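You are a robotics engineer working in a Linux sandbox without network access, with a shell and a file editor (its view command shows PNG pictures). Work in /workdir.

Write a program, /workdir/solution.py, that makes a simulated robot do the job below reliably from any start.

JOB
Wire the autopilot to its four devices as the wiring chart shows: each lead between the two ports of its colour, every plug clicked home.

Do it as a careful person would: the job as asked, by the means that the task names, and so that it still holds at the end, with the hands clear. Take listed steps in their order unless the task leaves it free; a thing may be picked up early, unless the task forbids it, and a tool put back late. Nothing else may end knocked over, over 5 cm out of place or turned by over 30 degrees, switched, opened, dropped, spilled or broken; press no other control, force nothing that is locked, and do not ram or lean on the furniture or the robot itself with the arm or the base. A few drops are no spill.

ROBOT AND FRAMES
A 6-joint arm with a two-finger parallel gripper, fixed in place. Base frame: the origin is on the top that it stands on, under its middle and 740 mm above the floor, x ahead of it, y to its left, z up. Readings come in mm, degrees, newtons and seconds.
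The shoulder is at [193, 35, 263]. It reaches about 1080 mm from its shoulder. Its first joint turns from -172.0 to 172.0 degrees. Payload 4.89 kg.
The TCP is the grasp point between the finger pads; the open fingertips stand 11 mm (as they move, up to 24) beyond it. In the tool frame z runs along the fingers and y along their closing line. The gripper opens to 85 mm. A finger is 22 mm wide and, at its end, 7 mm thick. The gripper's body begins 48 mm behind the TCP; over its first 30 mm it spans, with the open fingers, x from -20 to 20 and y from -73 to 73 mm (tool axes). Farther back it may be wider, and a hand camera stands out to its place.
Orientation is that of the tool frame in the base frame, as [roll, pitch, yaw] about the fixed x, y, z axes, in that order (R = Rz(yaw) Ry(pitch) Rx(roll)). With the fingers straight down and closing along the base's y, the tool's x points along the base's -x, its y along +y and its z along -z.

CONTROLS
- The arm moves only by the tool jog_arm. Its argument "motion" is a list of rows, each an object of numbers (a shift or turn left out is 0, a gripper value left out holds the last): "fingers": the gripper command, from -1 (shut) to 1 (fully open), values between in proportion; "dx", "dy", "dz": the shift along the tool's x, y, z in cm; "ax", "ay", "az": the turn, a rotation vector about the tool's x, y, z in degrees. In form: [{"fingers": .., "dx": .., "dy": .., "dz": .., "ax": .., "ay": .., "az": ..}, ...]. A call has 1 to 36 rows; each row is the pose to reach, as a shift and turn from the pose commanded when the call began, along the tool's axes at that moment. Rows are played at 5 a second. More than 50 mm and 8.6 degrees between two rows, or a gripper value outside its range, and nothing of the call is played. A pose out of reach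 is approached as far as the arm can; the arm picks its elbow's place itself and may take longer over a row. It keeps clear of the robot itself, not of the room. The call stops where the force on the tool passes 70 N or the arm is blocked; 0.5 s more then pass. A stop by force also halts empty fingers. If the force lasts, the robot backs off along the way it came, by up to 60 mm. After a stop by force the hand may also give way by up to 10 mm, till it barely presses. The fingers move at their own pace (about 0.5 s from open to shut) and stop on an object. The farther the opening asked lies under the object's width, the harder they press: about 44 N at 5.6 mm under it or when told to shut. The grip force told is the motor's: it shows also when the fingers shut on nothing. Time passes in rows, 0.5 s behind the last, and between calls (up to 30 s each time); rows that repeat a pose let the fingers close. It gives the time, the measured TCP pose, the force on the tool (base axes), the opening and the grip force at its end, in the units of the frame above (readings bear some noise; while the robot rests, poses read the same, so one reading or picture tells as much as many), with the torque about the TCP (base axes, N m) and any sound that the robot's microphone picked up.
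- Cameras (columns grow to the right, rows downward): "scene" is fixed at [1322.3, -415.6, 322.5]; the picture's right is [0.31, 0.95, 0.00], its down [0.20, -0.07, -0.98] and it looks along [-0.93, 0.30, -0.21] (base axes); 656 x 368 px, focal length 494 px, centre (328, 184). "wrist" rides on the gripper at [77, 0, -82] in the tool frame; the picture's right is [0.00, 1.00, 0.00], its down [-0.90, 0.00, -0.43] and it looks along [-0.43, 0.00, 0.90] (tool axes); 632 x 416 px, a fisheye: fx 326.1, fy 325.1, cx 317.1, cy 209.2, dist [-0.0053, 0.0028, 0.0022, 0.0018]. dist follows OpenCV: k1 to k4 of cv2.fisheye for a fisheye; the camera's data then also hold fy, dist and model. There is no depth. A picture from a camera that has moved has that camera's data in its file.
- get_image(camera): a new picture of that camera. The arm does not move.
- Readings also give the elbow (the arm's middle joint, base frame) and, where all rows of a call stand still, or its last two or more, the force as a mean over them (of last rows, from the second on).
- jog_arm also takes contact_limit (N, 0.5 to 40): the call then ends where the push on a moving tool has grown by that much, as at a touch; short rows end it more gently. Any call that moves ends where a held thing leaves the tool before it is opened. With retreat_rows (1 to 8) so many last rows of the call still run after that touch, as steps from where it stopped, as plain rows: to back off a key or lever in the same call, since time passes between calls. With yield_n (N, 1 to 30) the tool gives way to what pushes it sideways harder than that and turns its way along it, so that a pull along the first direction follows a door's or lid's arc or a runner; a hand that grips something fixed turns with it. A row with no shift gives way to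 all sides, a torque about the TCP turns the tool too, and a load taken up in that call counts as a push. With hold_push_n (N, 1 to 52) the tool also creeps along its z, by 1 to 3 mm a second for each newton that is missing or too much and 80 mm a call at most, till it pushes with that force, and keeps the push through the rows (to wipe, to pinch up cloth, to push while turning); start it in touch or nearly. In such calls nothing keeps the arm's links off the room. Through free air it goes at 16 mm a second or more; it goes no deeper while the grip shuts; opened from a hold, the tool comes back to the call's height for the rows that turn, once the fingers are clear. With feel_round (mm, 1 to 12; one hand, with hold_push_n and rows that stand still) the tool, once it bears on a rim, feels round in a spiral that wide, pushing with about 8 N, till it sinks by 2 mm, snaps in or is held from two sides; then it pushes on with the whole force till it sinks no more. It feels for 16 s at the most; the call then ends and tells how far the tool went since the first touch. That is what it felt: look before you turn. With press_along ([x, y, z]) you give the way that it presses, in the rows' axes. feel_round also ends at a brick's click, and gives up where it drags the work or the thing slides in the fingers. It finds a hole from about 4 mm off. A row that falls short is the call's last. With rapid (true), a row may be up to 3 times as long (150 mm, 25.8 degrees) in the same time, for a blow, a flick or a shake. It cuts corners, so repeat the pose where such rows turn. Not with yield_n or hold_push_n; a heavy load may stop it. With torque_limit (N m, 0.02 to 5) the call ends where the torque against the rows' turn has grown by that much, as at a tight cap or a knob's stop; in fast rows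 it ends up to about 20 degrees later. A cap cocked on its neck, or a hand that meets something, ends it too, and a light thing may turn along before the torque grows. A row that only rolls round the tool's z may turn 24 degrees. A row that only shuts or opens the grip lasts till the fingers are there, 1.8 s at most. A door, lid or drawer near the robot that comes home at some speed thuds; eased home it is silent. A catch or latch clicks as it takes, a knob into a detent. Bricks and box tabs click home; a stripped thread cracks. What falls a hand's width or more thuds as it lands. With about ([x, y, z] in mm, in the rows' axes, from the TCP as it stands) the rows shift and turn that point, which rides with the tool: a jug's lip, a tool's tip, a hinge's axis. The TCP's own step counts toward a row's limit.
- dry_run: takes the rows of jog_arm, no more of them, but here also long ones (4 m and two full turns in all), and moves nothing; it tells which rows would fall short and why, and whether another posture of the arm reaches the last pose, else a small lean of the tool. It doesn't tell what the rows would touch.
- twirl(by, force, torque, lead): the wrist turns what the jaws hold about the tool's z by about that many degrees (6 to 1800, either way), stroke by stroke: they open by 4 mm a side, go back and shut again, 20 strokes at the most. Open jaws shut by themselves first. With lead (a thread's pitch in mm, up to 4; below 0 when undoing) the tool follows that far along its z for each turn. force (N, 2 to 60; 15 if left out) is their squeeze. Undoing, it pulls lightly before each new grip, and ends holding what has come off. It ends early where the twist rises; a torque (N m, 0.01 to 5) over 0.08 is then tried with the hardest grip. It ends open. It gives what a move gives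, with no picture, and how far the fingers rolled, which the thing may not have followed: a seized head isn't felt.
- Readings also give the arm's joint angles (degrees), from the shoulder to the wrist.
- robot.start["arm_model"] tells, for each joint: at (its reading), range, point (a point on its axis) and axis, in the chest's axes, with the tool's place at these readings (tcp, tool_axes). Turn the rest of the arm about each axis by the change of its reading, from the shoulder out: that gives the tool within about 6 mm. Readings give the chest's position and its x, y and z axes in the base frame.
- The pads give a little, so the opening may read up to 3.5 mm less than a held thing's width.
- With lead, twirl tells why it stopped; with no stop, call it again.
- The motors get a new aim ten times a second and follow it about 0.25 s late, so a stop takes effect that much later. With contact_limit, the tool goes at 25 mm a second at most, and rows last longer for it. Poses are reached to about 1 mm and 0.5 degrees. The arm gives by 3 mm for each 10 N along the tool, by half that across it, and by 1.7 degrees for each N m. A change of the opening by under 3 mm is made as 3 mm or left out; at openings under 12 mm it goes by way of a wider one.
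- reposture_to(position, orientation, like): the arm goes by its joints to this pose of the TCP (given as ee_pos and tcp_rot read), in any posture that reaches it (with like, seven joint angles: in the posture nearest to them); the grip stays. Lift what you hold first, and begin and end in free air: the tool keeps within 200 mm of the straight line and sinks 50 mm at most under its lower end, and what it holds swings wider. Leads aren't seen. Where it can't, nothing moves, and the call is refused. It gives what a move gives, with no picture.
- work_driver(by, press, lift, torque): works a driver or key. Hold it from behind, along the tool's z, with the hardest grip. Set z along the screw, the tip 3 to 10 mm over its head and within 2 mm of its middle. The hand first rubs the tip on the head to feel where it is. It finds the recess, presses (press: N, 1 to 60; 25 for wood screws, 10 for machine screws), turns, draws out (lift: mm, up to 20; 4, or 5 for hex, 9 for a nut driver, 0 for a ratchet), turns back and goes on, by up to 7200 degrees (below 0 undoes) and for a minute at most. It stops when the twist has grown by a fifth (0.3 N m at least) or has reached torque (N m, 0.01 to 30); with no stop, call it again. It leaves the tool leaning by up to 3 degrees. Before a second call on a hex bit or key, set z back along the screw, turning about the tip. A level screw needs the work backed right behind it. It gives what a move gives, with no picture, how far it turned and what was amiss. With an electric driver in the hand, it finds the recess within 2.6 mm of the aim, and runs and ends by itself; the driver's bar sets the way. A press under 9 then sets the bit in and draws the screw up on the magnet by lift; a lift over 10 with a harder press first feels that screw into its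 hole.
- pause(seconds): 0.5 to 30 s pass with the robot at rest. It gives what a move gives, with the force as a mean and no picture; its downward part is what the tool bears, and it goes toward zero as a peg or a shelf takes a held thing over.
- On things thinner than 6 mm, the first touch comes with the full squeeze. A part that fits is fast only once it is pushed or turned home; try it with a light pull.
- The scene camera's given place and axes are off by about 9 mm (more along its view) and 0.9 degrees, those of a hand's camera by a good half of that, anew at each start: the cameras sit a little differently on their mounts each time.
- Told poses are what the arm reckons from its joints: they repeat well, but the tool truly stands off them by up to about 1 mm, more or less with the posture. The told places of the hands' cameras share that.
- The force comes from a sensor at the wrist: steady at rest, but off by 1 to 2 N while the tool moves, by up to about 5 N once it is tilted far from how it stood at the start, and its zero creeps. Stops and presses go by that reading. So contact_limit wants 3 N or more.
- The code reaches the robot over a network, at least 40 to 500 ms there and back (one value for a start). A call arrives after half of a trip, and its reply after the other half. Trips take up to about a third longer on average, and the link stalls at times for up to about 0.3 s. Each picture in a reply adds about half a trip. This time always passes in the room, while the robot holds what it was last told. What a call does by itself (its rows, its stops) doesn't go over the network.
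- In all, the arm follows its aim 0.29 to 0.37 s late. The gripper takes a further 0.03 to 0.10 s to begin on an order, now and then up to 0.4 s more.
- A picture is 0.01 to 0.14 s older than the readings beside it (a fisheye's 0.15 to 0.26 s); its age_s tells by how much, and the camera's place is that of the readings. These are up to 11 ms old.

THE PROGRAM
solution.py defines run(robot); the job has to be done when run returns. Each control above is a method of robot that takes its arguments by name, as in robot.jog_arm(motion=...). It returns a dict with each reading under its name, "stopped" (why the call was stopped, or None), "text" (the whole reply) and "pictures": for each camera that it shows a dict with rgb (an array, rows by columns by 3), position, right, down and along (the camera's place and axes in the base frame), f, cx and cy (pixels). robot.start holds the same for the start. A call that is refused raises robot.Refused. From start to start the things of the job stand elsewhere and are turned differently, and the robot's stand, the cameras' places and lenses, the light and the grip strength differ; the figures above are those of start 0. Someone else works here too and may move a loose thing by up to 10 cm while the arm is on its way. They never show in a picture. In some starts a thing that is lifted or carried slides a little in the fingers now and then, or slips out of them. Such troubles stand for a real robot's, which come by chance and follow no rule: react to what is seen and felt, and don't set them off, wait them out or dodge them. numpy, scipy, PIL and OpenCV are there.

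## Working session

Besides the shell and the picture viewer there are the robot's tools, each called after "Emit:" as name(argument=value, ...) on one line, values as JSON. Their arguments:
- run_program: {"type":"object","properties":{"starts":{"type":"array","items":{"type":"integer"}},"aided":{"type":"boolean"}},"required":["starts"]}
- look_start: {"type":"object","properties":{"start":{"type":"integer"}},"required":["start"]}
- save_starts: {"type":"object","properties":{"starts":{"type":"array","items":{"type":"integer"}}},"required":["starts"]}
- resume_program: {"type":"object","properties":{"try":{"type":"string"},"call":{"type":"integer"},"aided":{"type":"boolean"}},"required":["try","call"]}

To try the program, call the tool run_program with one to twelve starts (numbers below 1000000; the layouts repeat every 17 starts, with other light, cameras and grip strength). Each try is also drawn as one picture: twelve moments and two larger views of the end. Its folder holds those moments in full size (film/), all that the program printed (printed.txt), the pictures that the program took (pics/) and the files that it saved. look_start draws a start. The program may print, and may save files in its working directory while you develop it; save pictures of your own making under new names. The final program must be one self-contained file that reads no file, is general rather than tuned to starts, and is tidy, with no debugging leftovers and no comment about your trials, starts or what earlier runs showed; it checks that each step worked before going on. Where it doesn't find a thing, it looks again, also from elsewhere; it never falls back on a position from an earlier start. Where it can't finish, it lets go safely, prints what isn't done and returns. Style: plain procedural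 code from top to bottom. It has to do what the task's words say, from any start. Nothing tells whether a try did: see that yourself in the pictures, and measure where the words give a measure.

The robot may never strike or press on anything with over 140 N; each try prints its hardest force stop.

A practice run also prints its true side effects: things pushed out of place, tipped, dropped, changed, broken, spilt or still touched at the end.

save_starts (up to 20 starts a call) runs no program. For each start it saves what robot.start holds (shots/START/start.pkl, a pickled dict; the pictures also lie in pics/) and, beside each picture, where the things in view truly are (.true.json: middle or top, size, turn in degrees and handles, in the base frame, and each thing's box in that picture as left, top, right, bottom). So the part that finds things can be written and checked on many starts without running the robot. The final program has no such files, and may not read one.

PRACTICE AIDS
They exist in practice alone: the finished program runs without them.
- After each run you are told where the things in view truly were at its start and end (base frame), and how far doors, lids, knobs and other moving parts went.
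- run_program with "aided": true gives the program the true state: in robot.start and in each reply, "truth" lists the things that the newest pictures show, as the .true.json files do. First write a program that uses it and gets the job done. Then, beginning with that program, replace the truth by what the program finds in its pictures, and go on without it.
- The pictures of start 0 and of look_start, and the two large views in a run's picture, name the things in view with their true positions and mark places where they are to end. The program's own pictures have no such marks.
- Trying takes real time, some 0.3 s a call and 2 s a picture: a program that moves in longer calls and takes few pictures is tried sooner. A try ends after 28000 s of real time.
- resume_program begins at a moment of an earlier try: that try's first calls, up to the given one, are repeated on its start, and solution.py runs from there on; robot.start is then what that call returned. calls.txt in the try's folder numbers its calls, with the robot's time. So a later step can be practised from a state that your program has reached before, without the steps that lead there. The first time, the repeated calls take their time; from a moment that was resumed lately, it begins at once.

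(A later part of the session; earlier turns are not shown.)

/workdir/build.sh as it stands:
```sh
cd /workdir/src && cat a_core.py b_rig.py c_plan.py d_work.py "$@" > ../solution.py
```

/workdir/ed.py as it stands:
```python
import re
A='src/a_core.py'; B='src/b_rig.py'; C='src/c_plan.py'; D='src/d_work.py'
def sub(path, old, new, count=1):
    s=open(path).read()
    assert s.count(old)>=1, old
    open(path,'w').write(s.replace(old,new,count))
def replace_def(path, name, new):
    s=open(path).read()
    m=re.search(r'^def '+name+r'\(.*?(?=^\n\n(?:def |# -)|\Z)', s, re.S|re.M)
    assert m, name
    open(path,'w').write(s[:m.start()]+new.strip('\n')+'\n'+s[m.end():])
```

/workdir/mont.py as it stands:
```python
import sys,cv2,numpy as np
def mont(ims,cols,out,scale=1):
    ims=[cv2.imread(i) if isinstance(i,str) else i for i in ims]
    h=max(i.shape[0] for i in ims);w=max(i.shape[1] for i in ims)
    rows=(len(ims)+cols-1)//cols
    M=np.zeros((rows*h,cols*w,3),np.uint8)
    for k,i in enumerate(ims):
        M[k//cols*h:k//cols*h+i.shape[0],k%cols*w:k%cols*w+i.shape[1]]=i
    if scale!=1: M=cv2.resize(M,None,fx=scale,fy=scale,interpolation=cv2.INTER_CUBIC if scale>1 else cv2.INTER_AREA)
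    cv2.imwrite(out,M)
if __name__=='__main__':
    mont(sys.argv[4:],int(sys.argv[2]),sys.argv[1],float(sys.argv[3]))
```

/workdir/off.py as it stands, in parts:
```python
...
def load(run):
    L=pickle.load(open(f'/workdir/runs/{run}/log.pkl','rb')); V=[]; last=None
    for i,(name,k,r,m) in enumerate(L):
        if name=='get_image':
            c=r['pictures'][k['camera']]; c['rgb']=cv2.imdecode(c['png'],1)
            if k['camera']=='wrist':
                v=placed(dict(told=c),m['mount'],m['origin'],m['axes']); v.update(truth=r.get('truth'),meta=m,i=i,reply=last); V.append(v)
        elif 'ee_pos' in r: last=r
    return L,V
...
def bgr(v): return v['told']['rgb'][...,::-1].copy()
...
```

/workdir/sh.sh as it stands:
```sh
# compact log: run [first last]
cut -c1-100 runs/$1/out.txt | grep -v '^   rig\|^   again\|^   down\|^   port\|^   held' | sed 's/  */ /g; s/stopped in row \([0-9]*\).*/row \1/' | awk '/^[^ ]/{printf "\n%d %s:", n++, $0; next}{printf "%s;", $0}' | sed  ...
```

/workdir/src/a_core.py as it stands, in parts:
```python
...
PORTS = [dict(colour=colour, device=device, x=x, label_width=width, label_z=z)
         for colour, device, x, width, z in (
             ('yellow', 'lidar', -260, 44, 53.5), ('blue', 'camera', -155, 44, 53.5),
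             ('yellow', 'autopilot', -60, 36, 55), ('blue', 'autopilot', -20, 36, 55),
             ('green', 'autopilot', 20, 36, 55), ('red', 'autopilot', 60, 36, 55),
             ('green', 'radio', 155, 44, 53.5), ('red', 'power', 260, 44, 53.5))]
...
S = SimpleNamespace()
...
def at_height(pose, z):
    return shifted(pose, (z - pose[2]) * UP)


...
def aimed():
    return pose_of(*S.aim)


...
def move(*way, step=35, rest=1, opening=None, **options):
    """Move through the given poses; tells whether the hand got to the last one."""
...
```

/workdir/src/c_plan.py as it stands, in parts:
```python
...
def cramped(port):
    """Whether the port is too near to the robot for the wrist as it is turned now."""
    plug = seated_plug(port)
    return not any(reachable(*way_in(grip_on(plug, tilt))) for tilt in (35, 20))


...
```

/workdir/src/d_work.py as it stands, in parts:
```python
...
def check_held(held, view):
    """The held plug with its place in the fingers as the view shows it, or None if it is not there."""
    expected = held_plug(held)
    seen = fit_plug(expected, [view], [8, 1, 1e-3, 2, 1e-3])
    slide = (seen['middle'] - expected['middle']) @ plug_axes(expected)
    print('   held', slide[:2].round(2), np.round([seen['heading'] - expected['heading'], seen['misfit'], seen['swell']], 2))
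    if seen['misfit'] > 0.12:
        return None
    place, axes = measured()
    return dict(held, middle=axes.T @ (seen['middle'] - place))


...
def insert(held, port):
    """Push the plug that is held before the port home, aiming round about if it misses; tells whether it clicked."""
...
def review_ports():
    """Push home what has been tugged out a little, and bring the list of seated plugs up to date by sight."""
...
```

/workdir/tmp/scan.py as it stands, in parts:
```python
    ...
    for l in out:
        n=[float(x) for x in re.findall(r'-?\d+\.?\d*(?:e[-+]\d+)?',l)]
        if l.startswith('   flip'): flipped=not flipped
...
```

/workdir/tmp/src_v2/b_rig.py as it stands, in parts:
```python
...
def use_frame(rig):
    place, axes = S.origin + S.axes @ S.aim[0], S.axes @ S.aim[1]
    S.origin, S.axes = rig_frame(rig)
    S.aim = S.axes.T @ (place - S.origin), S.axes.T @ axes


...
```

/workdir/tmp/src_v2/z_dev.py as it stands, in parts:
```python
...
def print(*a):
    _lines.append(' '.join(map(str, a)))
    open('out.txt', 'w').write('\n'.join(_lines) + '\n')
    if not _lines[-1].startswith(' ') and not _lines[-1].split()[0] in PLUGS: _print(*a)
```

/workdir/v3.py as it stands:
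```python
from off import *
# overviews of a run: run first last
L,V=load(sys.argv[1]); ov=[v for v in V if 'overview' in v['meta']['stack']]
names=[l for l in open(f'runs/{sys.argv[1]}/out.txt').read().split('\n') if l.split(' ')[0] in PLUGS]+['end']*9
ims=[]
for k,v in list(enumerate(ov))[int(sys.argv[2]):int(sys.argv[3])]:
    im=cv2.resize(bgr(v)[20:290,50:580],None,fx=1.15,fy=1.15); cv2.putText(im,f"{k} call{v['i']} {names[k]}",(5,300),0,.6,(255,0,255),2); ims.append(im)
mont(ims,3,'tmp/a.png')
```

Emit:
run_program(starts=[1001,1002,1003,1004,1005,1006,1007,1008])

```text
start 1001: the program ran to its end; ended at 784 s after 404 calls; force stops 0; side effects: none; picture: runs/028_start1001/film.png
truly, at the start (base frame, mm): yellow lead middle [507.0, -236.0, 4.0]; yellow plug middle [464.0, -129.0, 7.0], turned 11.0 degrees; yellow plug middle [537.0, -132.0, 7.0], turned 1.0 degrees; blue lead middle [269.0, -326.0, 3.0]; blue plug middle [287.0, -220.0, 6.0], turned -26.0 degrees; blue plug middle [341.0, -246.0, 6.0], turned -26.0 degrees; green lead middle [784.0, -240.0, 3.0]; green plug middle [751.0, -135.0, 7.0], turned 2.0 degrees; green plug middle [811.0, -133.0, 7.0], turned 2.0 degrees; red lead middle [596.0, -215.0, 3.0]; red plug middle [627.0, -111.0, 7.0], turned -33.0 degrees; red plug middle [677.0, -144.0, 7.0], turned -33.0 degrees; wiring chart middle [558.0, 149.0, 133.0], turned -19.0 degrees
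truly, at the end (base frame, mm): yellow lead middle [382.0, -185.0, 22.0]; yellow plug middle [280.0, -88.0, 40.0], turned 0.0 degrees; yellow plug middle [480.0, -88.0, 40.0], turned 0.0 degrees; blue lead middle [452.0, -190.0, 19.0]; blue plug middle [385.0, -89.0, 40.0], turned 0.0 degrees; blue plug middle [520.0, -89.0, 40.0], turned 0.0 degrees; green lead middle [653.0, -185.0, 21.0]; green plug middle [560.0, -87.0, 40.0], turned 0.0 degrees; green plug middle [695.0, -87.0, 40.0], turned 0.0 degrees; red lead middle [687.0, -182.0, 21.0]; red plug middle [600.0, -89.0, 40.0], turned 0.0 degrees; red plug middle [800.0, -89.0, 40.0], turned 0.0 degrees; wiring chart middle [558.0, 149.0, 133.0], turned -19.0 degrees
review 8
DONE 8 781.4 [0, 0, 0, 0, 0, 2, 1, 2] [1, 0, 1, 0] 0

start 1002: the program ran to its end; ended at 753 s after 382 calls; force stops 0; side effects: none; picture: runs/028_start1002/film.png
truly, at the start (base frame, mm): yellow lead middle [398.0, -224.0, 3.0]; yellow plug middle [324.0, -142.0, 7.0], turned 26.0 degrees; yellow plug middle [378.0, -116.0, 7.0], turned 26.0 degrees; blue lead middle [222.0, -212.0, 3.0]; blue plug middle [168.0, -119.0, 6.0], turned 14.0 degrees; blue plug middle [226.0, -104.0, 6.0], turned 14.0 degrees; green lead middle [682.0, -212.0, 3.0]; green plug middle [700.0, -104.0, 7.0], turned -25.0 degrees; green plug middle [755.0, -129.0, 7.0], turned -25.0 degrees; red lead middle [552.0, -243.0, 3.0]; red plug middle [575.0, -137.0, 7.0], turned -28.0 degrees; red plug middle [628.0, -166.0, 7.0], turned -28.0 degrees; wiring chart middle [496.0, 164.0, 133.0], turned 5.0 degrees
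truly, at the end (base frame, mm): yellow lead middle [332.0, -185.0, 22.0]; yellow plug middle [230.0, -88.0, 40.0], turned 0.0 degrees; yellow plug middle [430.0, -87.0, 40.0], turned 0.0 degrees; blue lead middle [402.0, -190.0, 19.0]; blue plug middle [335.0, -89.0, 40.0], turned 0.0 degrees; blue plug middle [470.0, -90.0, 40.0], turned 0.0 degrees; green lead middle [584.0, -189.0, 19.0]; green plug middle [510.0, -87.0, 40.0], turned 1.0 degrees; green plug middle [645.0, -87.0, 40.0], turned 0.0 degrees; red lead middle [650.0, -185.0, 23.0]; red plug middle [550.0, -89.0, 40.0], turned 1.0 degrees; red plug middle [750.0, -89.0, 40.0], turned 0.0 degrees; wiring chart middle [496.0, 164.0, 133.0], turned 5.0 degrees
review 8
DONE 8 750.6 [0, 0, 0, 0, 1, 1, 1, 0] [1, 0, 1, 1] 0

start 1003: the program ran to its end; ended at 795 s after 424 calls; force stops 0; side effects: none; picture: runs/028_start1003/film.png
truly, at the start (base frame, mm): yellow lead middle [534.0, -171.0, 3.0]; yellow plug middle [495.0, -69.0, 7.0], turned 5.0 degrees; yellow plug middle [555.0, -63.0, 7.0], turned 4.0 degrees; blue lead middle [286.0, -183.0, 3.0]; blue plug middle [313.0, -79.0, 6.0], turned -31.0 degrees; blue plug middle [364.0, -109.0, 6.0], turned -31.0 degrees; green lead middle [784.0, -212.0, 3.0]; green plug middle [703.0, -137.0, 7.0], turned 31.0 degrees; green plug middle [754.0, -105.0, 7.0], turned 31.0 degrees; red lead middle [608.0, -254.0, 3.0]; red plug middle [531.0, -177.0, 7.0], turned 28.0 degrees; red plug middle [592.0, -142.0, 7.0], turned 23.0 degrees; wiring chart middle [509.0, 248.0, 133.0], turned -4.0 degrees
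truly, at the end (base frame, mm): yellow lead middle [395.0, -131.0, 22.0]; yellow plug middle [280.0, -37.0, 40.0], turned 0.0 degrees; yellow plug middle [480.0, -38.0, 39.0], turned 0.0 degrees; blue lead middle [426.0, -135.0, 20.0]; blue plug middle [385.0, -40.0, 40.0], turned 0.0 degrees; blue plug middle [520.0, -39.0, 40.0], turned 0.0 degrees; green lead middle [629.0, -140.0, 19.0]; green plug middle [560.0, -37.0, 40.0], turned 0.0 degrees; green plug middle [695.0, -37.0, 40.0], turned 0.0 degrees; red lead middle [701.0, -133.0, 19.0]; red plug middle [600.0, -39.0, 40.0], turned 0.0 degrees; red plug middle [800.0, -39.0, 40.0], turned 0.0 degrees; wiring chart middle [509.0, 248.0, 133.0], turned -4.0 degrees
review 8
DONE 8 792.9 [0, 0, 0, 2, 1, 1, 0, 1] [0, 1, 1, 1] 0

start 1004: the program ran to its end; ended at 752 s after 423 calls; force stops 0; side effects: none; picture: runs/028_start1004/film.png
truly, at the start (base frame, mm): yellow lead middle [457.0, -161.0, 3.0]; yellow plug middle [410.0, -62.0, 7.0], turned 10.0 degrees; yellow plug middle [469.0, -52.0, 7.0], turned 10.0 degrees; blue lead middle [345.0, -267.0, 3.0]; blue plug middle [295.0, -171.0, 6.0], turned 11.0 degrees; blue plug middle [354.0, -160.0, 6.0], turned 11.0 degrees; green lead middle [751.0, -233.0, 3.0]; green plug middle [716.0, -129.0, 7.0], turned 3.0 degrees; green plug middle [776.0, -126.0, 7.0], turned 3.0 degrees; red lead middle [574.0, -214.0, 3.0]; red plug middle [558.0, -107.0, 7.0], turned -8.0 degrees; red plug middle [618.0, -115.0, 7.0], turned -8.0 degrees
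truly, at the end (base frame, mm): yellow lead middle [380.0, -135.0, 23.0]; yellow plug middle [280.0, -38.0, 40.0], turned 1.0 degrees; yellow plug middle [480.0, -38.0, 40.0], turned 0.0 degrees; blue lead middle [453.0, -140.0, 19.0]; blue plug middle [385.0, -40.0, 39.0], turned 0.0 degrees; blue plug middle [520.0, -39.0, 40.0], turned 0.0 degrees; green lead middle [623.0, -140.0, 20.0]; green plug middle [560.0, -37.0, 40.0], turned 0.0 degrees; green plug middle [695.0, -37.0, 40.0], turned 0.0 degrees; red lead middle [700.0, -134.0, 21.0]; red plug middle [600.0, -39.0, 40.0], turned 0.0 degrees; red plug middle [800.0, -39.0, 40.0], turned 0.0 degrees; wiring chart middle [673.0, 154.0, 133.0], turned -3.0 degrees
review 8
DONE 8 749.4 [3, 0, 0, 0, 2, 0, 1, 0] [1, 0, 0, 1] 0

start 1005: the program ran to its end; ended at 670 s after 397 calls; force stops 0; side effects: none; picture: runs/028_start1005/film.png
truly, at the start (base frame, mm): yellow lead middle [338.0, -432.0, 3.0]; yellow plug middle [382.0, -332.0, 7.0], turned -39.0 degrees; yellow plug middle [428.0, -370.0, 7.0], turned -39.0 degrees; blue lead middle [120.0, -367.0, 3.0]; blue plug middle [169.0, -271.0, 6.0], turned -43.0 degrees; blue plug middle [213.0, -312.0, 6.0], turned -43.0 degrees; green lead middle [461.0, -609.0, 4.0]; green plug middle [534.0, -515.0, 7.0], turned -49.0 degrees; green plug middle [548.0, -566.0, 7.0], turned -45.0 degrees; red lead middle [425.0, -566.0, 4.0]; red plug middle [429.0, -459.0, 7.0], turned -19.0 degrees; red plug middle [487.0, -476.0, 7.0], turned -16.0 degrees
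truly, at the end (base frame, mm): yellow lead middle [246.0, -294.0, 21.0]; yellow plug middle [242.0, -154.0, 40.0], turned -45.0 degrees; yellow plug middle [383.0, -295.0, 40.0], turned -45.0 degrees; blue lead middle [291.0, -347.0, 19.0]; blue plug middle [315.0, -230.0, 40.0], turned -45.0 degrees; blue plug middle [410.0, -325.0, 40.0], turned -45.0 degrees; green lead middle [436.0, -485.0, 22.0]; green plug middle [441.0, -352.0, 40.0], turned -44.0 degrees; green plug middle [536.0, -447.0, 40.0], turned -45.0 degrees; red lead middle [464.0, -512.0, 26.0]; red plug middle [467.0, -381.0, 40.0], turned -45.0 degrees; red plug middle [609.0, -523.0, 40.0], turned -45.0 degrees; wiring chart middle [529.0, -139.0, 133.0], turned -36.0 degrees
review 8
DONE 8 667.4 [0, 1, 0, 0, 2, 0, 1, 0] [1, 0, 1, 0] 1

start 1006: the program ran to its end; ended at 756 s after 381 calls; force stops 0; side effects: none; picture: runs/028_start1006/film.png
truly, at the start (base frame, mm): yellow lead middle [487.0, -250.0, 3.0]; yellow plug middle [434.0, -156.0, 7.0], turned 13.0 degrees; yellow plug middle [492.0, -138.0, 7.0], turned 12.0 degrees; blue lead middle [299.0, -255.0, 3.0]; blue plug middle [271.0, -151.0, 6.0], turned -1.0 degrees; blue plug middle [331.0, -151.0, 6.0], turned -1.0 degrees; green lead middle [794.0, -242.0, 3.0]; green plug middle [755.0, -139.0, 7.0], turned 5.0 degrees; green plug middle [814.0, -133.0, 7.0], turned 5.0 degrees; red lead middle [558.0, -253.0, 5.0]; red plug middle [546.0, -149.0, 6.0], turned -10.0 degrees; red plug middle [604.0, -153.0, 7.0], turned -8.0 degrees; wiring chart middle [667.0, 202.0, 133.0], turned -6.0 degrees
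truly, at the end (base frame, mm): yellow lead middle [382.0, -135.0, 22.0]; yellow plug middle [280.0, -38.0, 40.0], turned 0.0 degrees; yellow plug middle [480.0, -38.0, 40.0], turned 0.0 degrees; blue lead middle [452.0, -140.0, 19.0]; blue plug middle [385.0, -39.0, 40.0], turned 0.0 degrees; blue plug middle [520.0, -39.0, 40.0], turned 0.0 degrees; green lead middle [651.0, -137.0, 21.0]; green plug middle [560.0, -37.0, 40.0], turned 0.0 degrees; green plug middle [695.0, -37.0, 40.0], turned 0.0 degrees; red lead middle [682.0, -130.0, 25.0]; red plug middle [600.0, -39.0, 40.0], turned 0.0 degrees; red plug middle [800.0, -39.0, 40.0], turned 0.0 degrees; wiring chart middle [667.0, 202.0, 133.0], turned -6.0 degrees
review 8
DONE 8 753.0 [0, 0, 0, 0, 0, 2, 2, 0] [1, 0, 1, 0] 0

start 1007: the program ran to its end; ended at 711 s after 582 calls; force stops 0; side effects: none; picture: runs/028_start1007/film.png
truly, at the start (base frame, mm): yellow lead middle [339.0, -436.0, 3.0]; yellow plug middle [370.0, -331.0, 7.0], turned -32.0 degrees; yellow plug middle [421.0, -363.0, 7.0], turned -32.0 degrees; blue lead middle [171.0, -263.0, 3.0]; blue plug middle [242.0, -182.0, 6.0], turned -57.0 degrees; blue plug middle [275.0, -232.0, 6.0], turned -57.0 degrees; green lead middle [476.0, -585.0, 4.0]; green plug middle [531.0, -489.0, 7.0], turned -47.0 degrees; green plug middle [573.0, -533.0, 7.0], turned -46.0 degrees; red lead middle [403.0, -560.0, 4.0]; red plug middle [421.0, -454.0, 7.0], turned -26.0 degrees; red plug middle [475.0, -480.0, 7.0], turned -26.0 degrees; wiring chart middle [520.0, -105.0, 133.0], turned -43.0 degrees
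truly, at the end (base frame, mm): yellow lead middle [245.0, -294.0, 22.0]; yellow plug middle [242.0, -154.0, 40.0], turned -45.0 degrees; yellow plug middle [384.0, -295.0, 40.0], turned -45.0 degrees; blue lead middle [292.0, -348.0, 19.0]; blue plug middle [315.0, -230.0, 40.0], turned -45.0 degrees; blue plug middle [411.0, -325.0, 40.0], turned -45.0 degrees; green lead middle [416.0, -472.0, 20.0]; green plug middle [441.0, -352.0, 40.0], turned -45.0 degrees; green plug middle [536.0, -447.0, 40.0], turned -45.0 degrees; red lead middle [472.0, -519.0, 18.0]; red plug middle [467.0, -381.0, 40.0], turned -45.0 degrees; red plug middle [608.0, -523.0, 40.0], turned -46.0 degrees; wiring chart middle [520.0, -105.0, 133.0], turned -43.0 degrees
review 8
DONE 8 709.0 [1, 1, 1, 0, 2, 1, 0, 0] [1, 1, 1, 0] 1

start 1008: the program ran to its end; ended at 714 s after 374 calls; force stops 0; side effects: none; picture: runs/028_start1008/film.png
truly, at the start (base frame, mm): yellow lead middle [495.0, -211.0, 4.0]; yellow plug middle [431.0, -121.0, 7.0], turned 20.0 degrees; yellow plug middle [488.0, -101.0, 7.0], turned 19.0 degrees; blue lead middle [310.0, -203.0, 3.0]; blue plug middle [292.0, -97.0, 6.0], turned -7.0 degrees; blue plug middle [352.0, -103.0, 6.0], turned -7.0 degrees; green lead middle [675.0, -176.0, 3.0]; green plug middle [708.0, -71.0, 7.0], turned -34.0 degrees; green plug middle [759.0, -104.0, 7.0], turned -33.0 degrees; red lead middle [559.0, -163.0, 3.0]; red plug middle [574.0, -59.0, 7.0], turned -21.0 degrees; red plug middle [629.0, -77.0, 7.0], turned -30.0 degrees; wiring chart middle [647.0, 206.0, 133.0], turned -9.0 degrees
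truly, at the end (base frame, mm): yellow lead middle [382.0, -135.0, 22.0]; yellow plug middle [280.0, -37.0, 40.0], turned 0.0 degrees; yellow plug middle [480.0, -38.0, 40.0], turned 0.0 degrees; blue lead middle [452.0, -140.0, 20.0]; blue plug middle [385.0, -39.0, 40.0], turned 0.0 degrees; blue plug middle [520.0, -39.0, 40.0], turned 0.0 degrees; green lead middle [654.0, -135.0, 22.0]; green plug middle [560.0, -37.0, 40.0], turned 0.0 degrees; green plug middle [695.0, -37.0, 40.0], turned 0.0 degrees; red lead middle [687.0, -132.0, 22.0]; red plug middle [600.0, -39.0, 40.0], turned 0.0 degrees; red plug middle [800.0, -39.0, 40.0], turned 0.0 degrees; wiring chart middle [647.0, 206.0, 133.0], turned -9.0 degrees
review 8
DONE 8 711.0 [0, 1, 0, 0, 0, 2, 0, 2] [0, 0, 0, 0] 0
```

```bash
cd /workdir; for r in runs/028_* runs/027_*; do sh sh.sh ${r#runs/} | grep 'no grip\| tip \|not seen\|tow stop\|push 30' | cut -c1-200 | sed "s/^/${r#runs/} /"; done; python tmp/scan.py 028 | tail -12 | cut -c1-160; cat runs/028_*/out.txt | grep seen | awk '{print}' | sed 's/.*\] \[//; s/,.*//' | sort -n | awk '$1<20||$1>165' | tr '\n' ' '
```

```text
028_start1001 11 green autopilot: seen [212.1 -62.4 7.1] [95.99, 1.08, 0.0] 2; width 12.8 26.0; push 20 False 3.9 [-0.3 -1.1 -1.7]; push 30 True -4.4 [-0.1 -2.3 -1.8];
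028_start1002 13 green autopilot: seen [ 19. -78.1 7.3] [115.13, 0.93, 0.0] 2; width 12.9 21.6; push 20 False 3.1 [0. 0.5 1.6]; push 30 True -5.0 [ 0.5 -1.5 0.2];
028_start1003 14 blue autopilot: seen [-82.5 -52.8 6.7] [73.05, -0.78, 0.01] 2; no grip; cord 19 16.0 5 [73. 0.]; lay [-20. -70. 6.] 19 1 0;
028_start1004 6 green autopilot: seen [ 97.6 -72.9 9.1] [137.11, -5.17, 0.0] 2; no grip; cord -5 12.8 1 [137. 12.]; lay [ 20. -70. 6.5] -5 1 0;
028_start1004 12 yellow lidar: seen [-122.8 -26.3 7.3] [89.86, -0.81, 0.0] 2; no grip; cord 19 16.0 1 [90. 40.]; lay [-110. -70. 6.5] 19 1 0;
028_start1005 8 yellow lidar: seen [-112.3 -26.7 7.9] [85.07, 1.23, 0.0] 2; flip [-101.7, 17.7, 0.0, 110.7, -59.8, -84.7, -147.2]; width 16.1 28.8; push 20 True 2.4 [-0.8 -1.6 -0.6]; push 30 False 1.8 [-0.6 -1.1 -0
028_start1007 9 yellow lidar: seen [-96. -73. 7.9] [96.46, 1.84, 0.0] 2; flip [-101.6, 18.0, 0.0, 110.4, -60.1, -84.6, -146.8]; width 16.1 28.3; push 20 True 2.6 [-0.1 -1.4 -0.4]; push 30 False 1.6 [-0. -1.4 -1.1];
028_start1007 14 green autopilot: seen [ 52.4 -104.4 7.7] [135.18, 1.02, 0.0] 2; no grip; cord -5 12.7 1 [135. 12.]; lay [ 20. -70. 6.5] -5 1 0;
028_start1008 3 red autopilot: seen [ 47.2 -31.7 7.4] [126.86, 0.7, 0.0] 2; width 12.8 36.5; push 20 False 7.7 [-0.5 -1.7 -0.5]; push 30 False -3.5 [-0.9 -1.8 -0.6]; lay [ 60. -70. 6.5] 7 1 0;
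028_start1008 12 red power: seen [208.4 -49.6 7.5] [36.66, 1.57, 0.0] 2; width 12.8 37.4; push 20 True 2.6 [ 0.2 -1.9 -0.5]; push 30 False -1.1 [ 0.5 -1.8 -0.1];
027_start55 6 yellow lidar: seen [-100.8 -66.6 7.1] [98.09, 0.97, 0.0] 2; flip [-101.7, 17.8, 0.0, 110.7, -60.0, -84.7, -147.2]; width 16.0 37.3; push 20 True 2.6 [-0.7 -2.1 -0.8]; push 30 False 2.6 [-0.6 -2.6 2.
027_start70 6 yellow lidar: seen [-101.5 -66.1 7.7] [97.0, 0.88, 0.0] 2; flip [-101.7, 17.8, 0.0, 110.6, -59.9, -84.4, -146.9]; width 15.9 26.6; push 20 True 2.9 [-1. -1. 2.6]; push 30 False -0.2 [ 0.6 -0. -0.5];
027_start70 9 green radio: seen [232.8 -24.5 7.2] [65.32, 1.06, 0.0] 2; no grip; cord 19 12.4 1 [65. 40.]; lay [200. -70. 6.5] 19 1 0;
027_start72 6 yellow lidar: seen [-102.2 -66.8 7.1] [98.63, 0.1, 0.0] 2; flip [-101.8, 17.5, 0.0, 111.0, -59.7, -84.5, -147.3]; width 16.1 29.1; push 20 True 1.9 [-0.8 -1.3 -0.7]; push 30 False -2.5 [-1.5 -0.8 -1
028_start1007 ['carry stopped None [ 0.6 -1.4 ', 'carry stopped None [ 0.3 -0.  ', 'carry stopped None [-0.6 -1.2 ', 'carry stopped None [ 0.4 -0.1 ']
028_start1008 ['held [ 0.4  -1.74] [1.36 0.11 0.82]', 'held [-0.08  0.34] [1.31 0.11 0.89]', 'held [ 0.15 -1.43] [0.94 0.1  0.67]', 'held [ 0.26 -1.56] [ 1.45  
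64 heard: snap @push_home
1 mean force: [#, #, #] @back_off
65 mean force: [#, #, #] @carry
20 mean force: [#, #, #] @find_leads
80 mean force: [#, #, #] @find_rig
296 mean force: [#, #, #] @set_fingers
498 mean force: [#, #, #] @travel
1 stopped in row #: the force on the tool changed by as much as was asked; the commanded pos @lay_down
68 stopped in row #: the force on the tool changed by as much as was asked; the commanded pos @push_home
2 stopped in row #: the held thing left the tool; the commanded pose is now the measured one @carry
167.94 168.34 
```

```bash
cd /workdir; awk '/^red autopilot/{n++} n==1' runs/028_start1008/out.txt | head -60 | grep -n 'held\|push\|again\|DROP\|^[a-z]' | cut -c1-80 | head -24; head -1 runs/028_start1008/out.txt; cat runs/02[4578]*/out.txt | grep '^   held' | sed 's/.*\] \[//; s/\]//' | awk '{print $2}' | sort -n | uniq -c | tr '\n' ';' | sed 's/  */ /g'; cat v2.py
```

```text
1:red autopilot
3:   again [-0.3  0.3 -0. ] 0.0 [ 55. -41.  27. 127.  35.   0.] 26
6:   held [ 0.26 -2.15] [1.67 0.12 0.14]
7:   held [-0.17  0.3 ] [ 1.23  0.1  -0.07]
8:   push 20 False 7.7 [-0.5 -1.7 -0.5]
9:   push 30 False -3.5 [-0.9 -1.8 -0.6]
10:   held [-9.25 -0.51] [-1.11  0.16 -0.83]
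12:blue camera
14:   again [ 0.4  0.  -0. ] 0.0 [-223.  -76.   27.  143.   35.    0.] 29
17:   held [ 0.25 -1.63] [ 0.46  0.03 -0.6 ]
18:   DROP [-170. -102.   86.  157.   15.  -20.]
   rig at [540.7 -23.7  -0. ], from 41 label sightings that agree to 0.31 px
 168 0.; 193 0.01; 110 0.02; 83 0.03; 49 0.04; 40 0.05; 31 0.06; 17 0.07; 11 0.08; 9 0.09; 8 0.1; 4 0.11; 1 0.12; 1 0.16;from off import *
# in-hand pictures: run first last
L,V=load(sys.argv[1]); H=[v for v in V if v['meta']['stack'][0] in('pick_up','plug_in') or 'pick_up' in v['meta']['stack'] or 'plug_in' in v['meta']['stack']]
ims=[]
for k,v in list(enumerate(H))[int(sys.argv[2]):int(sys.argv[3])]:
    im=cv2.resize(bgr(v)[160:380,237:397],None,fx=2.2,fy=2.2,interpolation=cv2.INTER_CUBIC); cv2.putText(im,f"{k} call{v['i']} w{v['reply']['grip_width']}",(5,20),0,.6,(255,0,255),2); ims.append(im)
mont(ims,5,'tmp/a.png')
```

```bash
cd /workdir; cat > tmp/d7.py <<'E'
import sys; sys.path.insert(0,'/workdir')
from off import *
ims=[]
for run,sel in (('028_start1008',None),):
    L,V=load(run)
    print(V[-1]['meta']['mount'])
    H=[v for v in V if v['meta']['stack'][-2] in('pick_up','insert')]
    for v in H[:12]:
        im=cv2.resize(bgr(v)[180:310,257:377],None,fx=2.5,fy=2.5,interpolation=cv2.INTER_CUBIC); cv2.putText(im,f"call{v['i']} w{v['reply']['grip_width']}",(5,20),0,.6,(255,0,255),2); ims.append(im)
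mont(ims,6,'tmp/a.png')
for run in sorted(glob.glob('runs/02[57]*')):
    L=pickle.load(open(run+'/log.pkl','rb'))
    import re
    out=open(run+'/out.txt').read().split('\n')
    lat=[float(re.findall(r'-?\d+\.?\d*',out[i+1])[1]) for i,l in enumerate(out) if l.startswith('   width') and 'held' in out[i+1]]
    pt=[float(re.findall(r'-?\d+\.?\d*',l)[1]) for l in out if l.startswith('   port')]
    print(run[5:],L[-1][3]['mount'].round(1),np.round([np.mean(lat),np.std(lat),np.median(pt)],1))
E
python tmp/d7.py
```

```text
[-9.18  0.74 13.74  0.13  0.07  0.5 ]
025_start51 [ 1.9 -1.3  4.9  0.2  0.7  0.1] [0.5 0.3 0.1]
025_start52 [-1.8  2.5  2.1 -0.6 -0.  -0.2] [-0.1  0.4 -0. ]
025_start53 [ 2.2 -2.5  8.1 -0.4 -0.2  0.5] [0.3 0.3 0.1]
025_start54 [ 2.7 -2.9 -1.1 -0.6  0.1  0.1] [-0.4  0.2  0.2]
025_start55 [-3.6 -3.6 -1.4 -1.  -0.2  0.1] [-0.   0.4  0.1]
025_start56 [ 0.3 -0.7 -4.3  0.2  0.4  0.3] [-1.2  0.2  0. ]
025_start57 [-1.3  2.8  4.1 -0.3 -0.1  0. ] [-0.2  0.2  0.2]
025_start58 [ 0.   6.   7.2 -0.7 -0.   0. ] [-1.2  0.3  0.2]
025_start59 [ 2.3 -0.8  4.  -0.   0.3 -0.1] [-0.3  0.3  0.2]
025_start60 [  3.3   1.8 -13.6   0.2   0.3   0.5] [0.8 0.3 0. ]
025_start61 [ 1.1  0.4  4.8  0.  -0.   0.1] [-0.6  0.2  0.2]
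025_start62 [ 1.9  1.8 -5.1 -0.1 -0.  -0.3] [-0.3  0.4  0. ]
027_start55 [-3.8 -3.4 -1.4 -1.  -0.2  0.1] [-0.1  0.3  0.2]
027_start63 [ 2.2 -3.3 -2.4 -0.1 -0.1  0. ] [0.4 0.3 0. ]
027_start64 [  4.6  -1.3 -11.2  -0.5   0.3  -0.3] [-0.2  0.2  0.1]
027_start65 [-1.1  3.3 -2.2 -0.2  0.   0.6] [-0.5  0.2  0.2]
027_start66 [ 2.6  3.4  3.3  0.2 -0.2  0. ] [-0.1  0.3  0.3]
027_start67 [-6.8 -3.4 -1.9 -0.7  0.2  0.2] [-0.   0.4  0.1]
027_start68 [ 0.3 -3.3  7.2 -0.2 -0.4  0.7] [0.  0.4 0.2]
027_start70 [-5.7 -3.9  3.1 -0.3 -0.1 -0.4] [-0.8  0.3  0. ]
027_start71 [-4.2 -2.8 -1.1 -0.1 -0.   0.4] [-0.1  0.3  0. ]
027_start72 [-0.7  7.2  6.5 -0.3 -0.2  0.1] [0.1 0.3 0.1]
```

View /workdir/tmp/a.png

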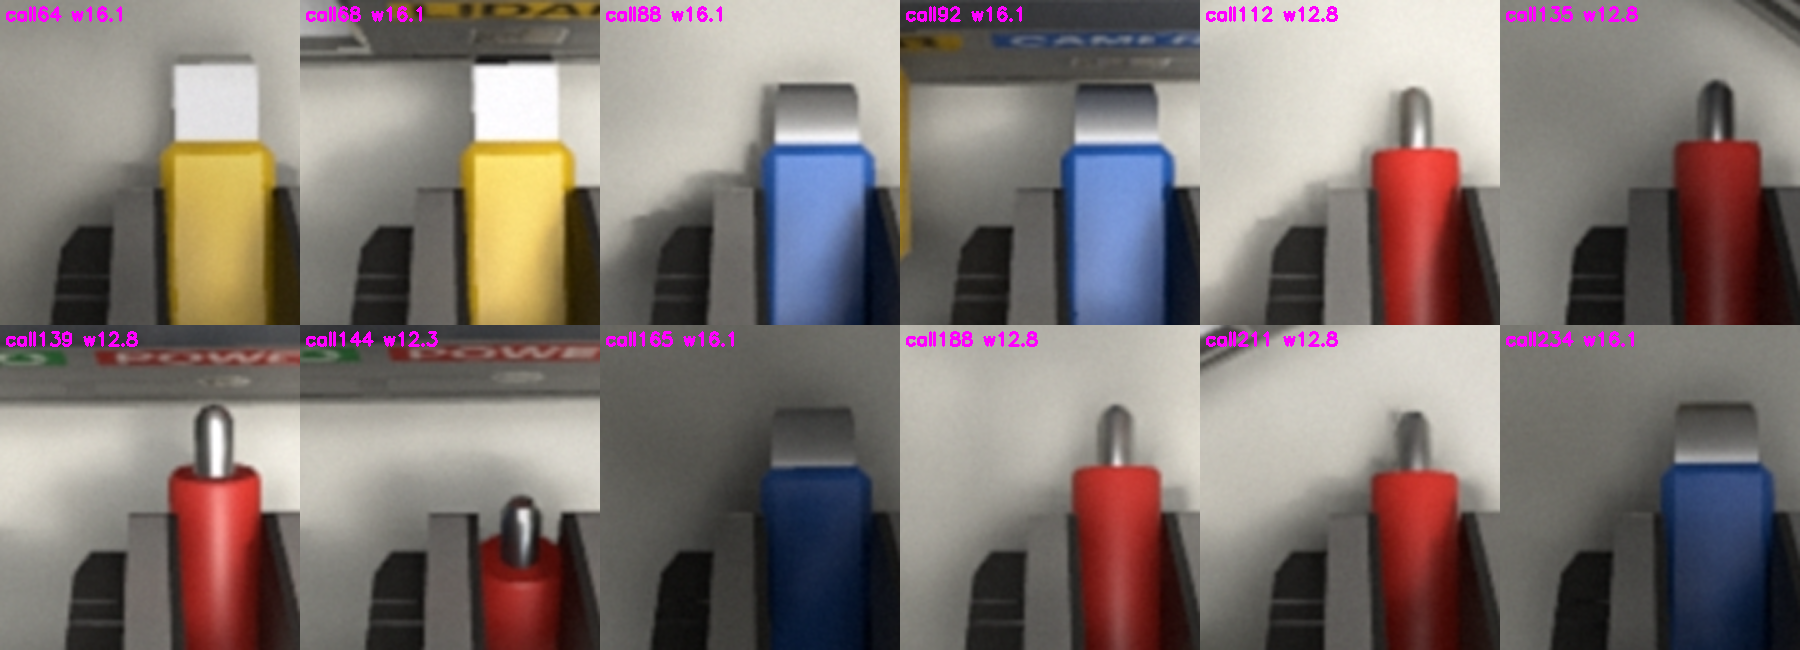

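```bash
cd /workdir; python - <<'E'
from ed import *
sub(D,"if seen['misfit'] > 0.12:","if seen['misfit'] > 0.2:")
E
cat > src/z_resume.py <<'E'

_wire_all = wire_all
def wire_all():
    move(at_height(aimed(), 130))
    S.cramped = [port for port in PORTS if cramped(port)]
    review_ports()
    _wire_all()
E
sh build.sh z_resume.py z_dev.py; sed -n '184,188p' runs/024_start37/calls.txt
```

```text
184 319.1 s jog_arm
185 319.1 s dry_run
186 322.6 s jog_arm
187 322.6 s get_image
188 326.8 s dry_run
```

Emit:
resume_program(try="runs/024_start37", call=186)

```text
start 37: the program ran to its end; ended at 403 s after 63 calls; force stops 0; side effects: none; picture: runs/029_start37/film.png
truly, at the start (base frame, mm): yellow lead middle [487.0, -250.0, 3.0]; yellow plug middle [434.0, -156.0, 7.0], turned 13.0 degrees; yellow plug middle [492.0, -138.0, 7.0], turned 12.0 degrees; blue lead middle [299.0, -255.0, 3.0]; blue plug middle [271.0, -151.0, 6.0], turned -1.0 degrees; blue plug middle [331.0, -151.0, 6.0], turned -1.0 degrees; green lead middle [794.0, -242.0, 3.0]; green plug middle [755.0, -139.0, 7.0], turned 5.0 degrees; green plug middle [814.0, -133.0, 7.0], turned 5.0 degrees; red lead middle [558.0, -253.0, 5.0]; red plug middle [546.0, -149.0, 6.0], turned -10.0 degrees; red plug middle [604.0, -153.0, 7.0], turned -8.0 degrees; wiring chart middle [667.0, 202.0, 133.0], turned -6.0 degrees
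truly, at the end (base frame, mm): yellow lead middle [490.0, -174.0, 13.0]; yellow plug middle [405.0, -129.0, 7.0], turned 35.0 degrees; yellow plug middle [480.0, -37.0, 40.0], turned 0.0 degrees; blue lead middle [448.0, -168.0, 14.0]; blue plug middle [289.0, -142.0, 6.0], turned 71.0 degrees; blue plug middle [520.0, -39.0, 40.0], turned 0.0 degrees; green lead middle [629.0, -161.0, 12.0]; green plug middle [560.0, -37.0, 40.0], turned 1.0 degrees; green plug middle [752.0, -93.0, 7.0], turned -37.0 degrees; red lead middle [587.0, -123.0, 16.0]; red plug middle [600.0, -39.0, 40.0], turned 180.0 degrees; red plug middle [658.0, -190.0, 7.0], turned 35.0 degrees; wiring chart middle [667.0, 202.0, 133.0], turned -6.0 degrees
The rig was not found.
Not done: the yellow lead is not clicked into the lidar.
Not done: the blue lead is not clicked into the camera.
Not done: the yellow lead is not clicked into the autopilot.
Not done: the blue lead is not clicked into the autopilot.
Not done: the green lead is not clicked into the autopilot.
Not done: the red lead is not clicked into the autopilot.
Not done: the green lead is not clicked into the radio.
Not done: the red lead is not clicked into the power.
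```

```bash
cd /workdir; cat runs/029_start37/out.txt | head -3; python - <<'E'
from off import *
L,V=load('029_start37')
print([(v['i'],v['meta']['stack'][-2]) for v in V])
mont([cv2.resize(bgr(v),None,fx=.6,fy=.6) for v in V[:10]],5,'tmp/a.png')
E
```

```text
The rig was not found.
Not done: the yellow lead is not clicked into the lidar.
Not done: the blue lead is not clicked into the camera.
[(3, 'find_leads'), (6, 'find_leads'), (9, 'find_leads'), (12, 'find_rig'), (15, 'find_rig'), (18, 'find_rig'), (21, 'find_rig'), (24, 'find_rig'), (27, 'find_rig'), (30, 'find_rig'), (34, 'find_leads'), (37, 'find_leads'), (40, 'find_leads'), (43, 'find_rig'), (46, 'find_rig'), (49, 'find_rig'), (52, 'find_rig'), (55, 'find_rig'), (58, 'find_rig'), (61, 'find_rig')]
```

View /workdir/tmp/a.png

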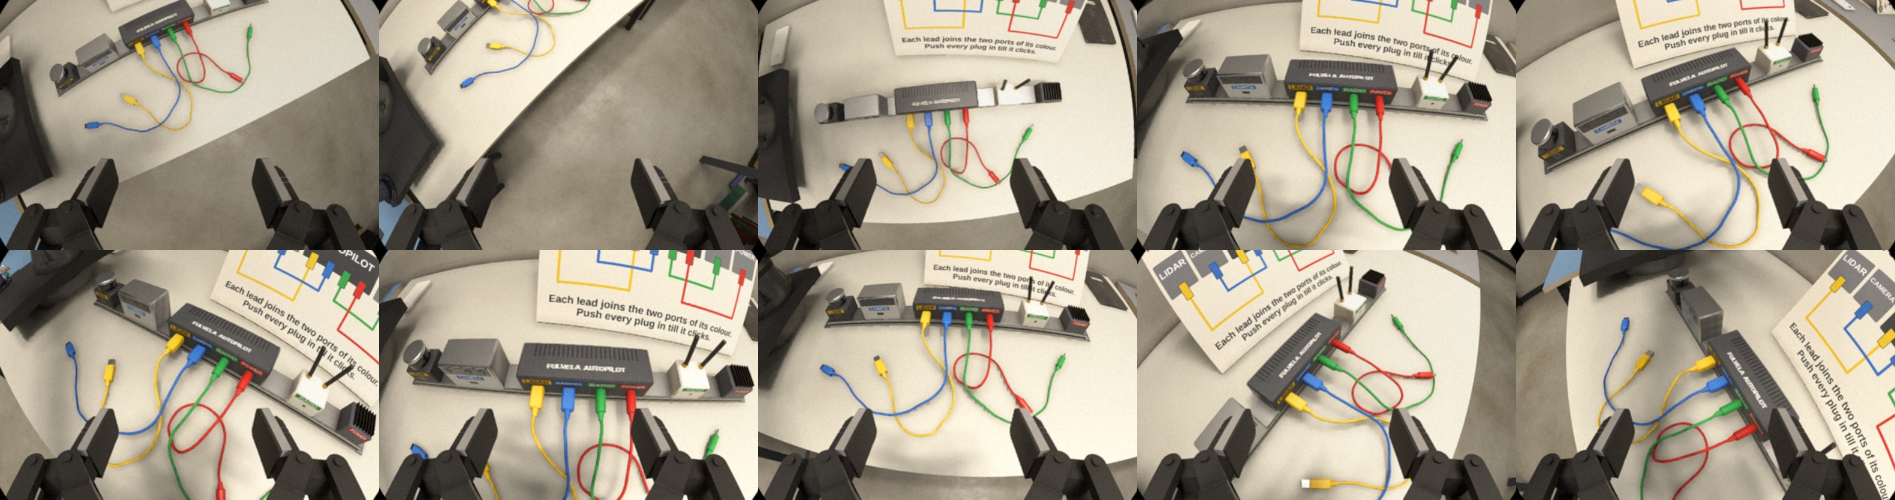

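```bash
cd /workdir; cat > mkres.py <<'E'
import sys,pickle,numpy as np
L=pickle.load(open(f'runs/{sys.argv[1]}/log.pkl','rb')); m=L[-1][3]
open('src/z_resume.py','w').write(f'''

def find_rig():
    S.mount = np.array({m['mount'].tolist()})
    use_frame([{m['origin'][0]}, {m['origin'][1]}, {np.degrees(np.arctan2(m['axes'][1,0],m['axes'][0,0]))}])
    move(at_height(aimed(), 130))
    S.cramped = [port for port in PORTS if cramped(port)]
    review_ports()
    return True
''')
E
python mkres.py 024_start37; sh build.sh z_resume.py z_dev.py
```

```text
(no output)
```

Emit:
resume_program(try="runs/024_start37", call=186)

```text
start 37: the program ran to its end; ended at 676 s after 255 calls; force stops 0; side effects: none; picture: runs/030_start37/film.png
truly, at the start (base frame, mm): yellow lead middle [487.0, -250.0, 3.0]; yellow plug middle [434.0, -156.0, 7.0], turned 13.0 degrees; yellow plug middle [492.0, -138.0, 7.0], turned 12.0 degrees; blue lead middle [299.0, -255.0, 3.0]; blue plug middle [271.0, -151.0, 6.0], turned -1.0 degrees; blue plug middle [331.0, -151.0, 6.0], turned -1.0 degrees; green lead middle [794.0, -242.0, 3.0]; green plug middle [755.0, -139.0, 7.0], turned 5.0 degrees; green plug middle [814.0, -133.0, 7.0], turned 5.0 degrees; red lead middle [558.0, -253.0, 5.0]; red plug middle [546.0, -149.0, 6.0], turned -10.0 degrees; red plug middle [604.0, -153.0, 7.0], turned -8.0 degrees; wiring chart middle [667.0, 202.0, 133.0], turned -6.0 degrees
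truly, at the end (base frame, mm): yellow lead middle [380.0, -133.0, 19.0]; yellow plug middle [280.0, -38.0, 40.0], turned 0.0 degrees; yellow plug middle [480.0, -37.0, 40.0], turned 0.0 degrees; blue lead middle [452.0, -140.0, 20.0]; blue plug middle [385.0, -39.0, 40.0], turned 0.0 degrees; blue plug middle [520.0, -39.0, 40.0], turned 0.0 degrees; green lead middle [629.0, -139.0, 18.0]; green plug middle [560.0, -37.0, 40.0], turned 0.0 degrees; green plug middle [695.0, -37.0, 40.0], turned 0.0 degrees; red lead middle [680.0, -112.0, 41.0]; red plug middle [600.0, -39.0, 40.0], turned 180.0 degrees; red plug middle [800.0, -39.0, 40.0], turned 180.0 degrees; wiring chart middle [667.0, 202.0, 133.0], turned -6.0 degrees
review 4
review 8
DONE 8 673.9 [0, 0, 0, 0, 0, 0, 0, 1] [1, 1, 0, 1] 0
```

```bash
cd /workdir; sh sh.sh 030_start37 | cut -c1-230; python v3.py 030_start37 0 6
```

```text
0 review 4:
1 red power: seen [ 118.1 -166.7 7.4] [-54.7, 1.29, 0.0] 2; no grip; cord 13 12.8 1 [125. 12.]; lay [110. -70. 6.5] 13 1 0;
2 red parked for 155: seen [124.5 -70.1 7.5] [36.18, 1.14, 0.0] 2; cord 13 12.8 1 [36. 12.]; lay [110. -70. 6.5] 13 1 0;
3 green radio: seen [209.1 -69.9 7.1] [43.74, 1.02, 0.0] 2; width 12.8 29.9; push 20 True 0.4 [ 0.3 -2.1 -1.4];
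4 red power: seen [116.9 -61.1 7.3] [45.69, 0.88, 0.0] 2; width 12.8 30.1; push 20 True -1.7 [ 0.6 3.3 -0.6];
5 yellow parked for -155: seen [-133.8 -106.3 7.8] [124.82, 1.7, 0.0] 2; cord 13 16.0 1 [125. 12.]; lay [-200. -70. 6.5] 13 1 0;
6 blue parked for -260: seen [-248.6 -117.9 7. ] [162.39, 1.81, 0.01] 2; cord 13 16.0 1 [162. 12.]; lay [-140. -70. 6.] 13 1 0;
7 blue camera: seen [-138. -66.7 7.5] [113.77, 2.43, 0.0] 2; width 16.3 29.8; push 20 True 0.2 [-0.1 -2.2 -1. ];
8 yellow lidar: seen [-196. -66.1 7.3] [131.15, 1.45, 0.0] 2; width 16.0 29.9; push 20 True 0.4 [-1. -2.1 -1.1];
9 review 8:
10 DONE 8 673.9 [0, 0, 0, 0, 0, 0, 0, 1] [1, 1, 0, 1] 0:
```

View /workdir/tmp/a.png

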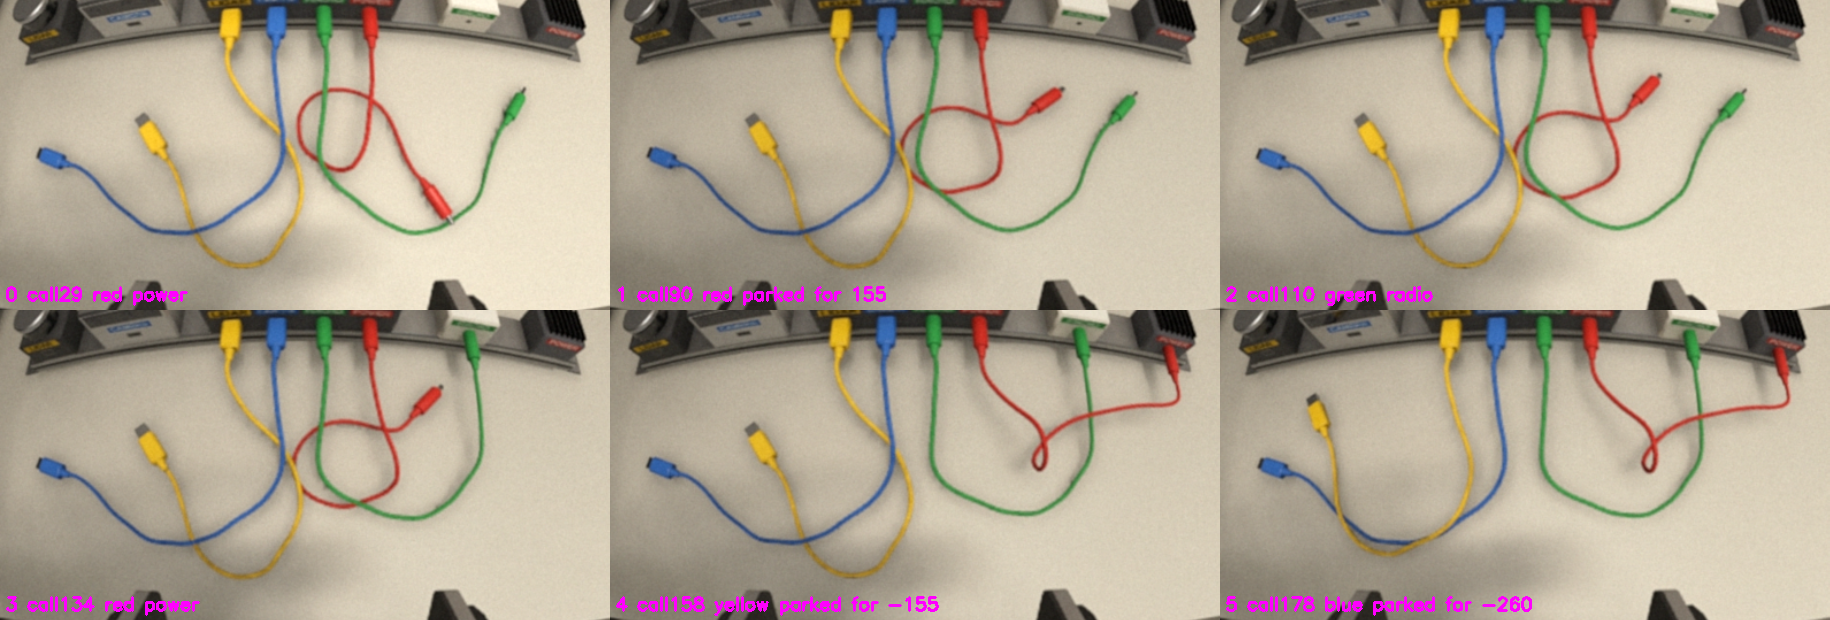

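```bash
cd /workdir; sh sh.sh 019_start33 | cut -c1-110 | head -24 | tail -17; cat runs/0{19,24,25,27,28}*/out.txt | grep 'rig at' | sed 's/.*from//' | awk '{print $1, $7}' | sort -n | awk '{printf "%s/%s ", $1, $2}'; echo; python - <<'E'
import pickle,glob,collections
c=collections.Counter()
for run in glob.glob('runs/02[4578]*'):
    L=pickle.load(open(run+'/log.pkl','rb'))
    s=[m['stack'][-2] for n,k,r,m in L if n=='get_image']
    c[(s.count('find_leads'),s.count('find_rig'))]+=1
print(c)
E
python v3.py 019_start33 8 11
```

```text
7 green radio: seen [175.2 -84.3 7. ] [54.2, 1.11, 0.0] 2; width 12.8 40.8; push 20 True -0.0 [ 0.6 -1.9 -1.1]
8 blue camera: seen [-247.8 -66.9 7.6] [148.04, 2.32, 0.0] 2; width 16.0 41.1; push 20 True 0.2 [ 0.2 -2.6 -0.
9 yellow lidar: seen [-164.5 -69.8 7. ] [115.91, 1.41, 0.0] 2; no grip; cord 133 2.4; lay [-210. -100. 6.5] 13
10 yellow lidar: seen [-168.3 -100.8 7. ] [108.59, 2.75, 0.0] 2; no grip; cord 85 2.9; lay [-210. -100. 6.5] 8
11 yellow lidar: seen [-221.6 -100.6 8.6] [117.88, -5.89, 0.0] 2; width 16.0 40.8; push 20 True 0.4 [-0.3 -0.7
12 review -60 True [-62.5 -17.5 40.1]: width 16.0 40.4; push 20 False 1.1 [-2.4 -1.3 -0.4]; push 26 False 1.1 
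13 yellow autopilot: not seen;
14 yellow autopilot: seen [-61.2 -15.4 40.6] [86.03, -0.79, 0.02] 2; no grip; no hold;
15 yellow autopilot: not seen;
16 yellow autopilot: not seen;
17 yellow autopilot: not seen;
18 yellow autopilot: not seen;
19 yellow autopilot: not seen;
20 yellow autopilot: not seen;
21 yellow autopilot: not seen;
22 yellow autopilot: not seen;
23 yellow autopilot: not seen;
38/0.23 38/0.27 40/0.23 40/0.29 40/0.30 40/0.30 41/0.31 41/0.35 42/0.22 42/0.23 42/0.24 42/0.28 42/0.32 43/0.27 43/0.29 43/0.29 43/0.30 44/0.24 44/0.24 44/0.24 44/0.26 44/0.27 44/0.31 44/0.33 45/0.21 45/0.21 45/0.23 45/0.24 45/0.26 45/0.27 45/0.28 45/0.28 46/0.22 46/0.23 46/0.23 46/0.24 46/0.24 46/0.25 46/0.26 46/0.28 46/0.29 46/0.29 46/0.30 46/0.33 46/0.49 47/0.23 47/0.27 47/0.28 47/0.30 48/0.19 48/0.22 48/0.25 48/0.25 48/0.27 
Counter({(2, 10): 26, (3, 10): 16})
```

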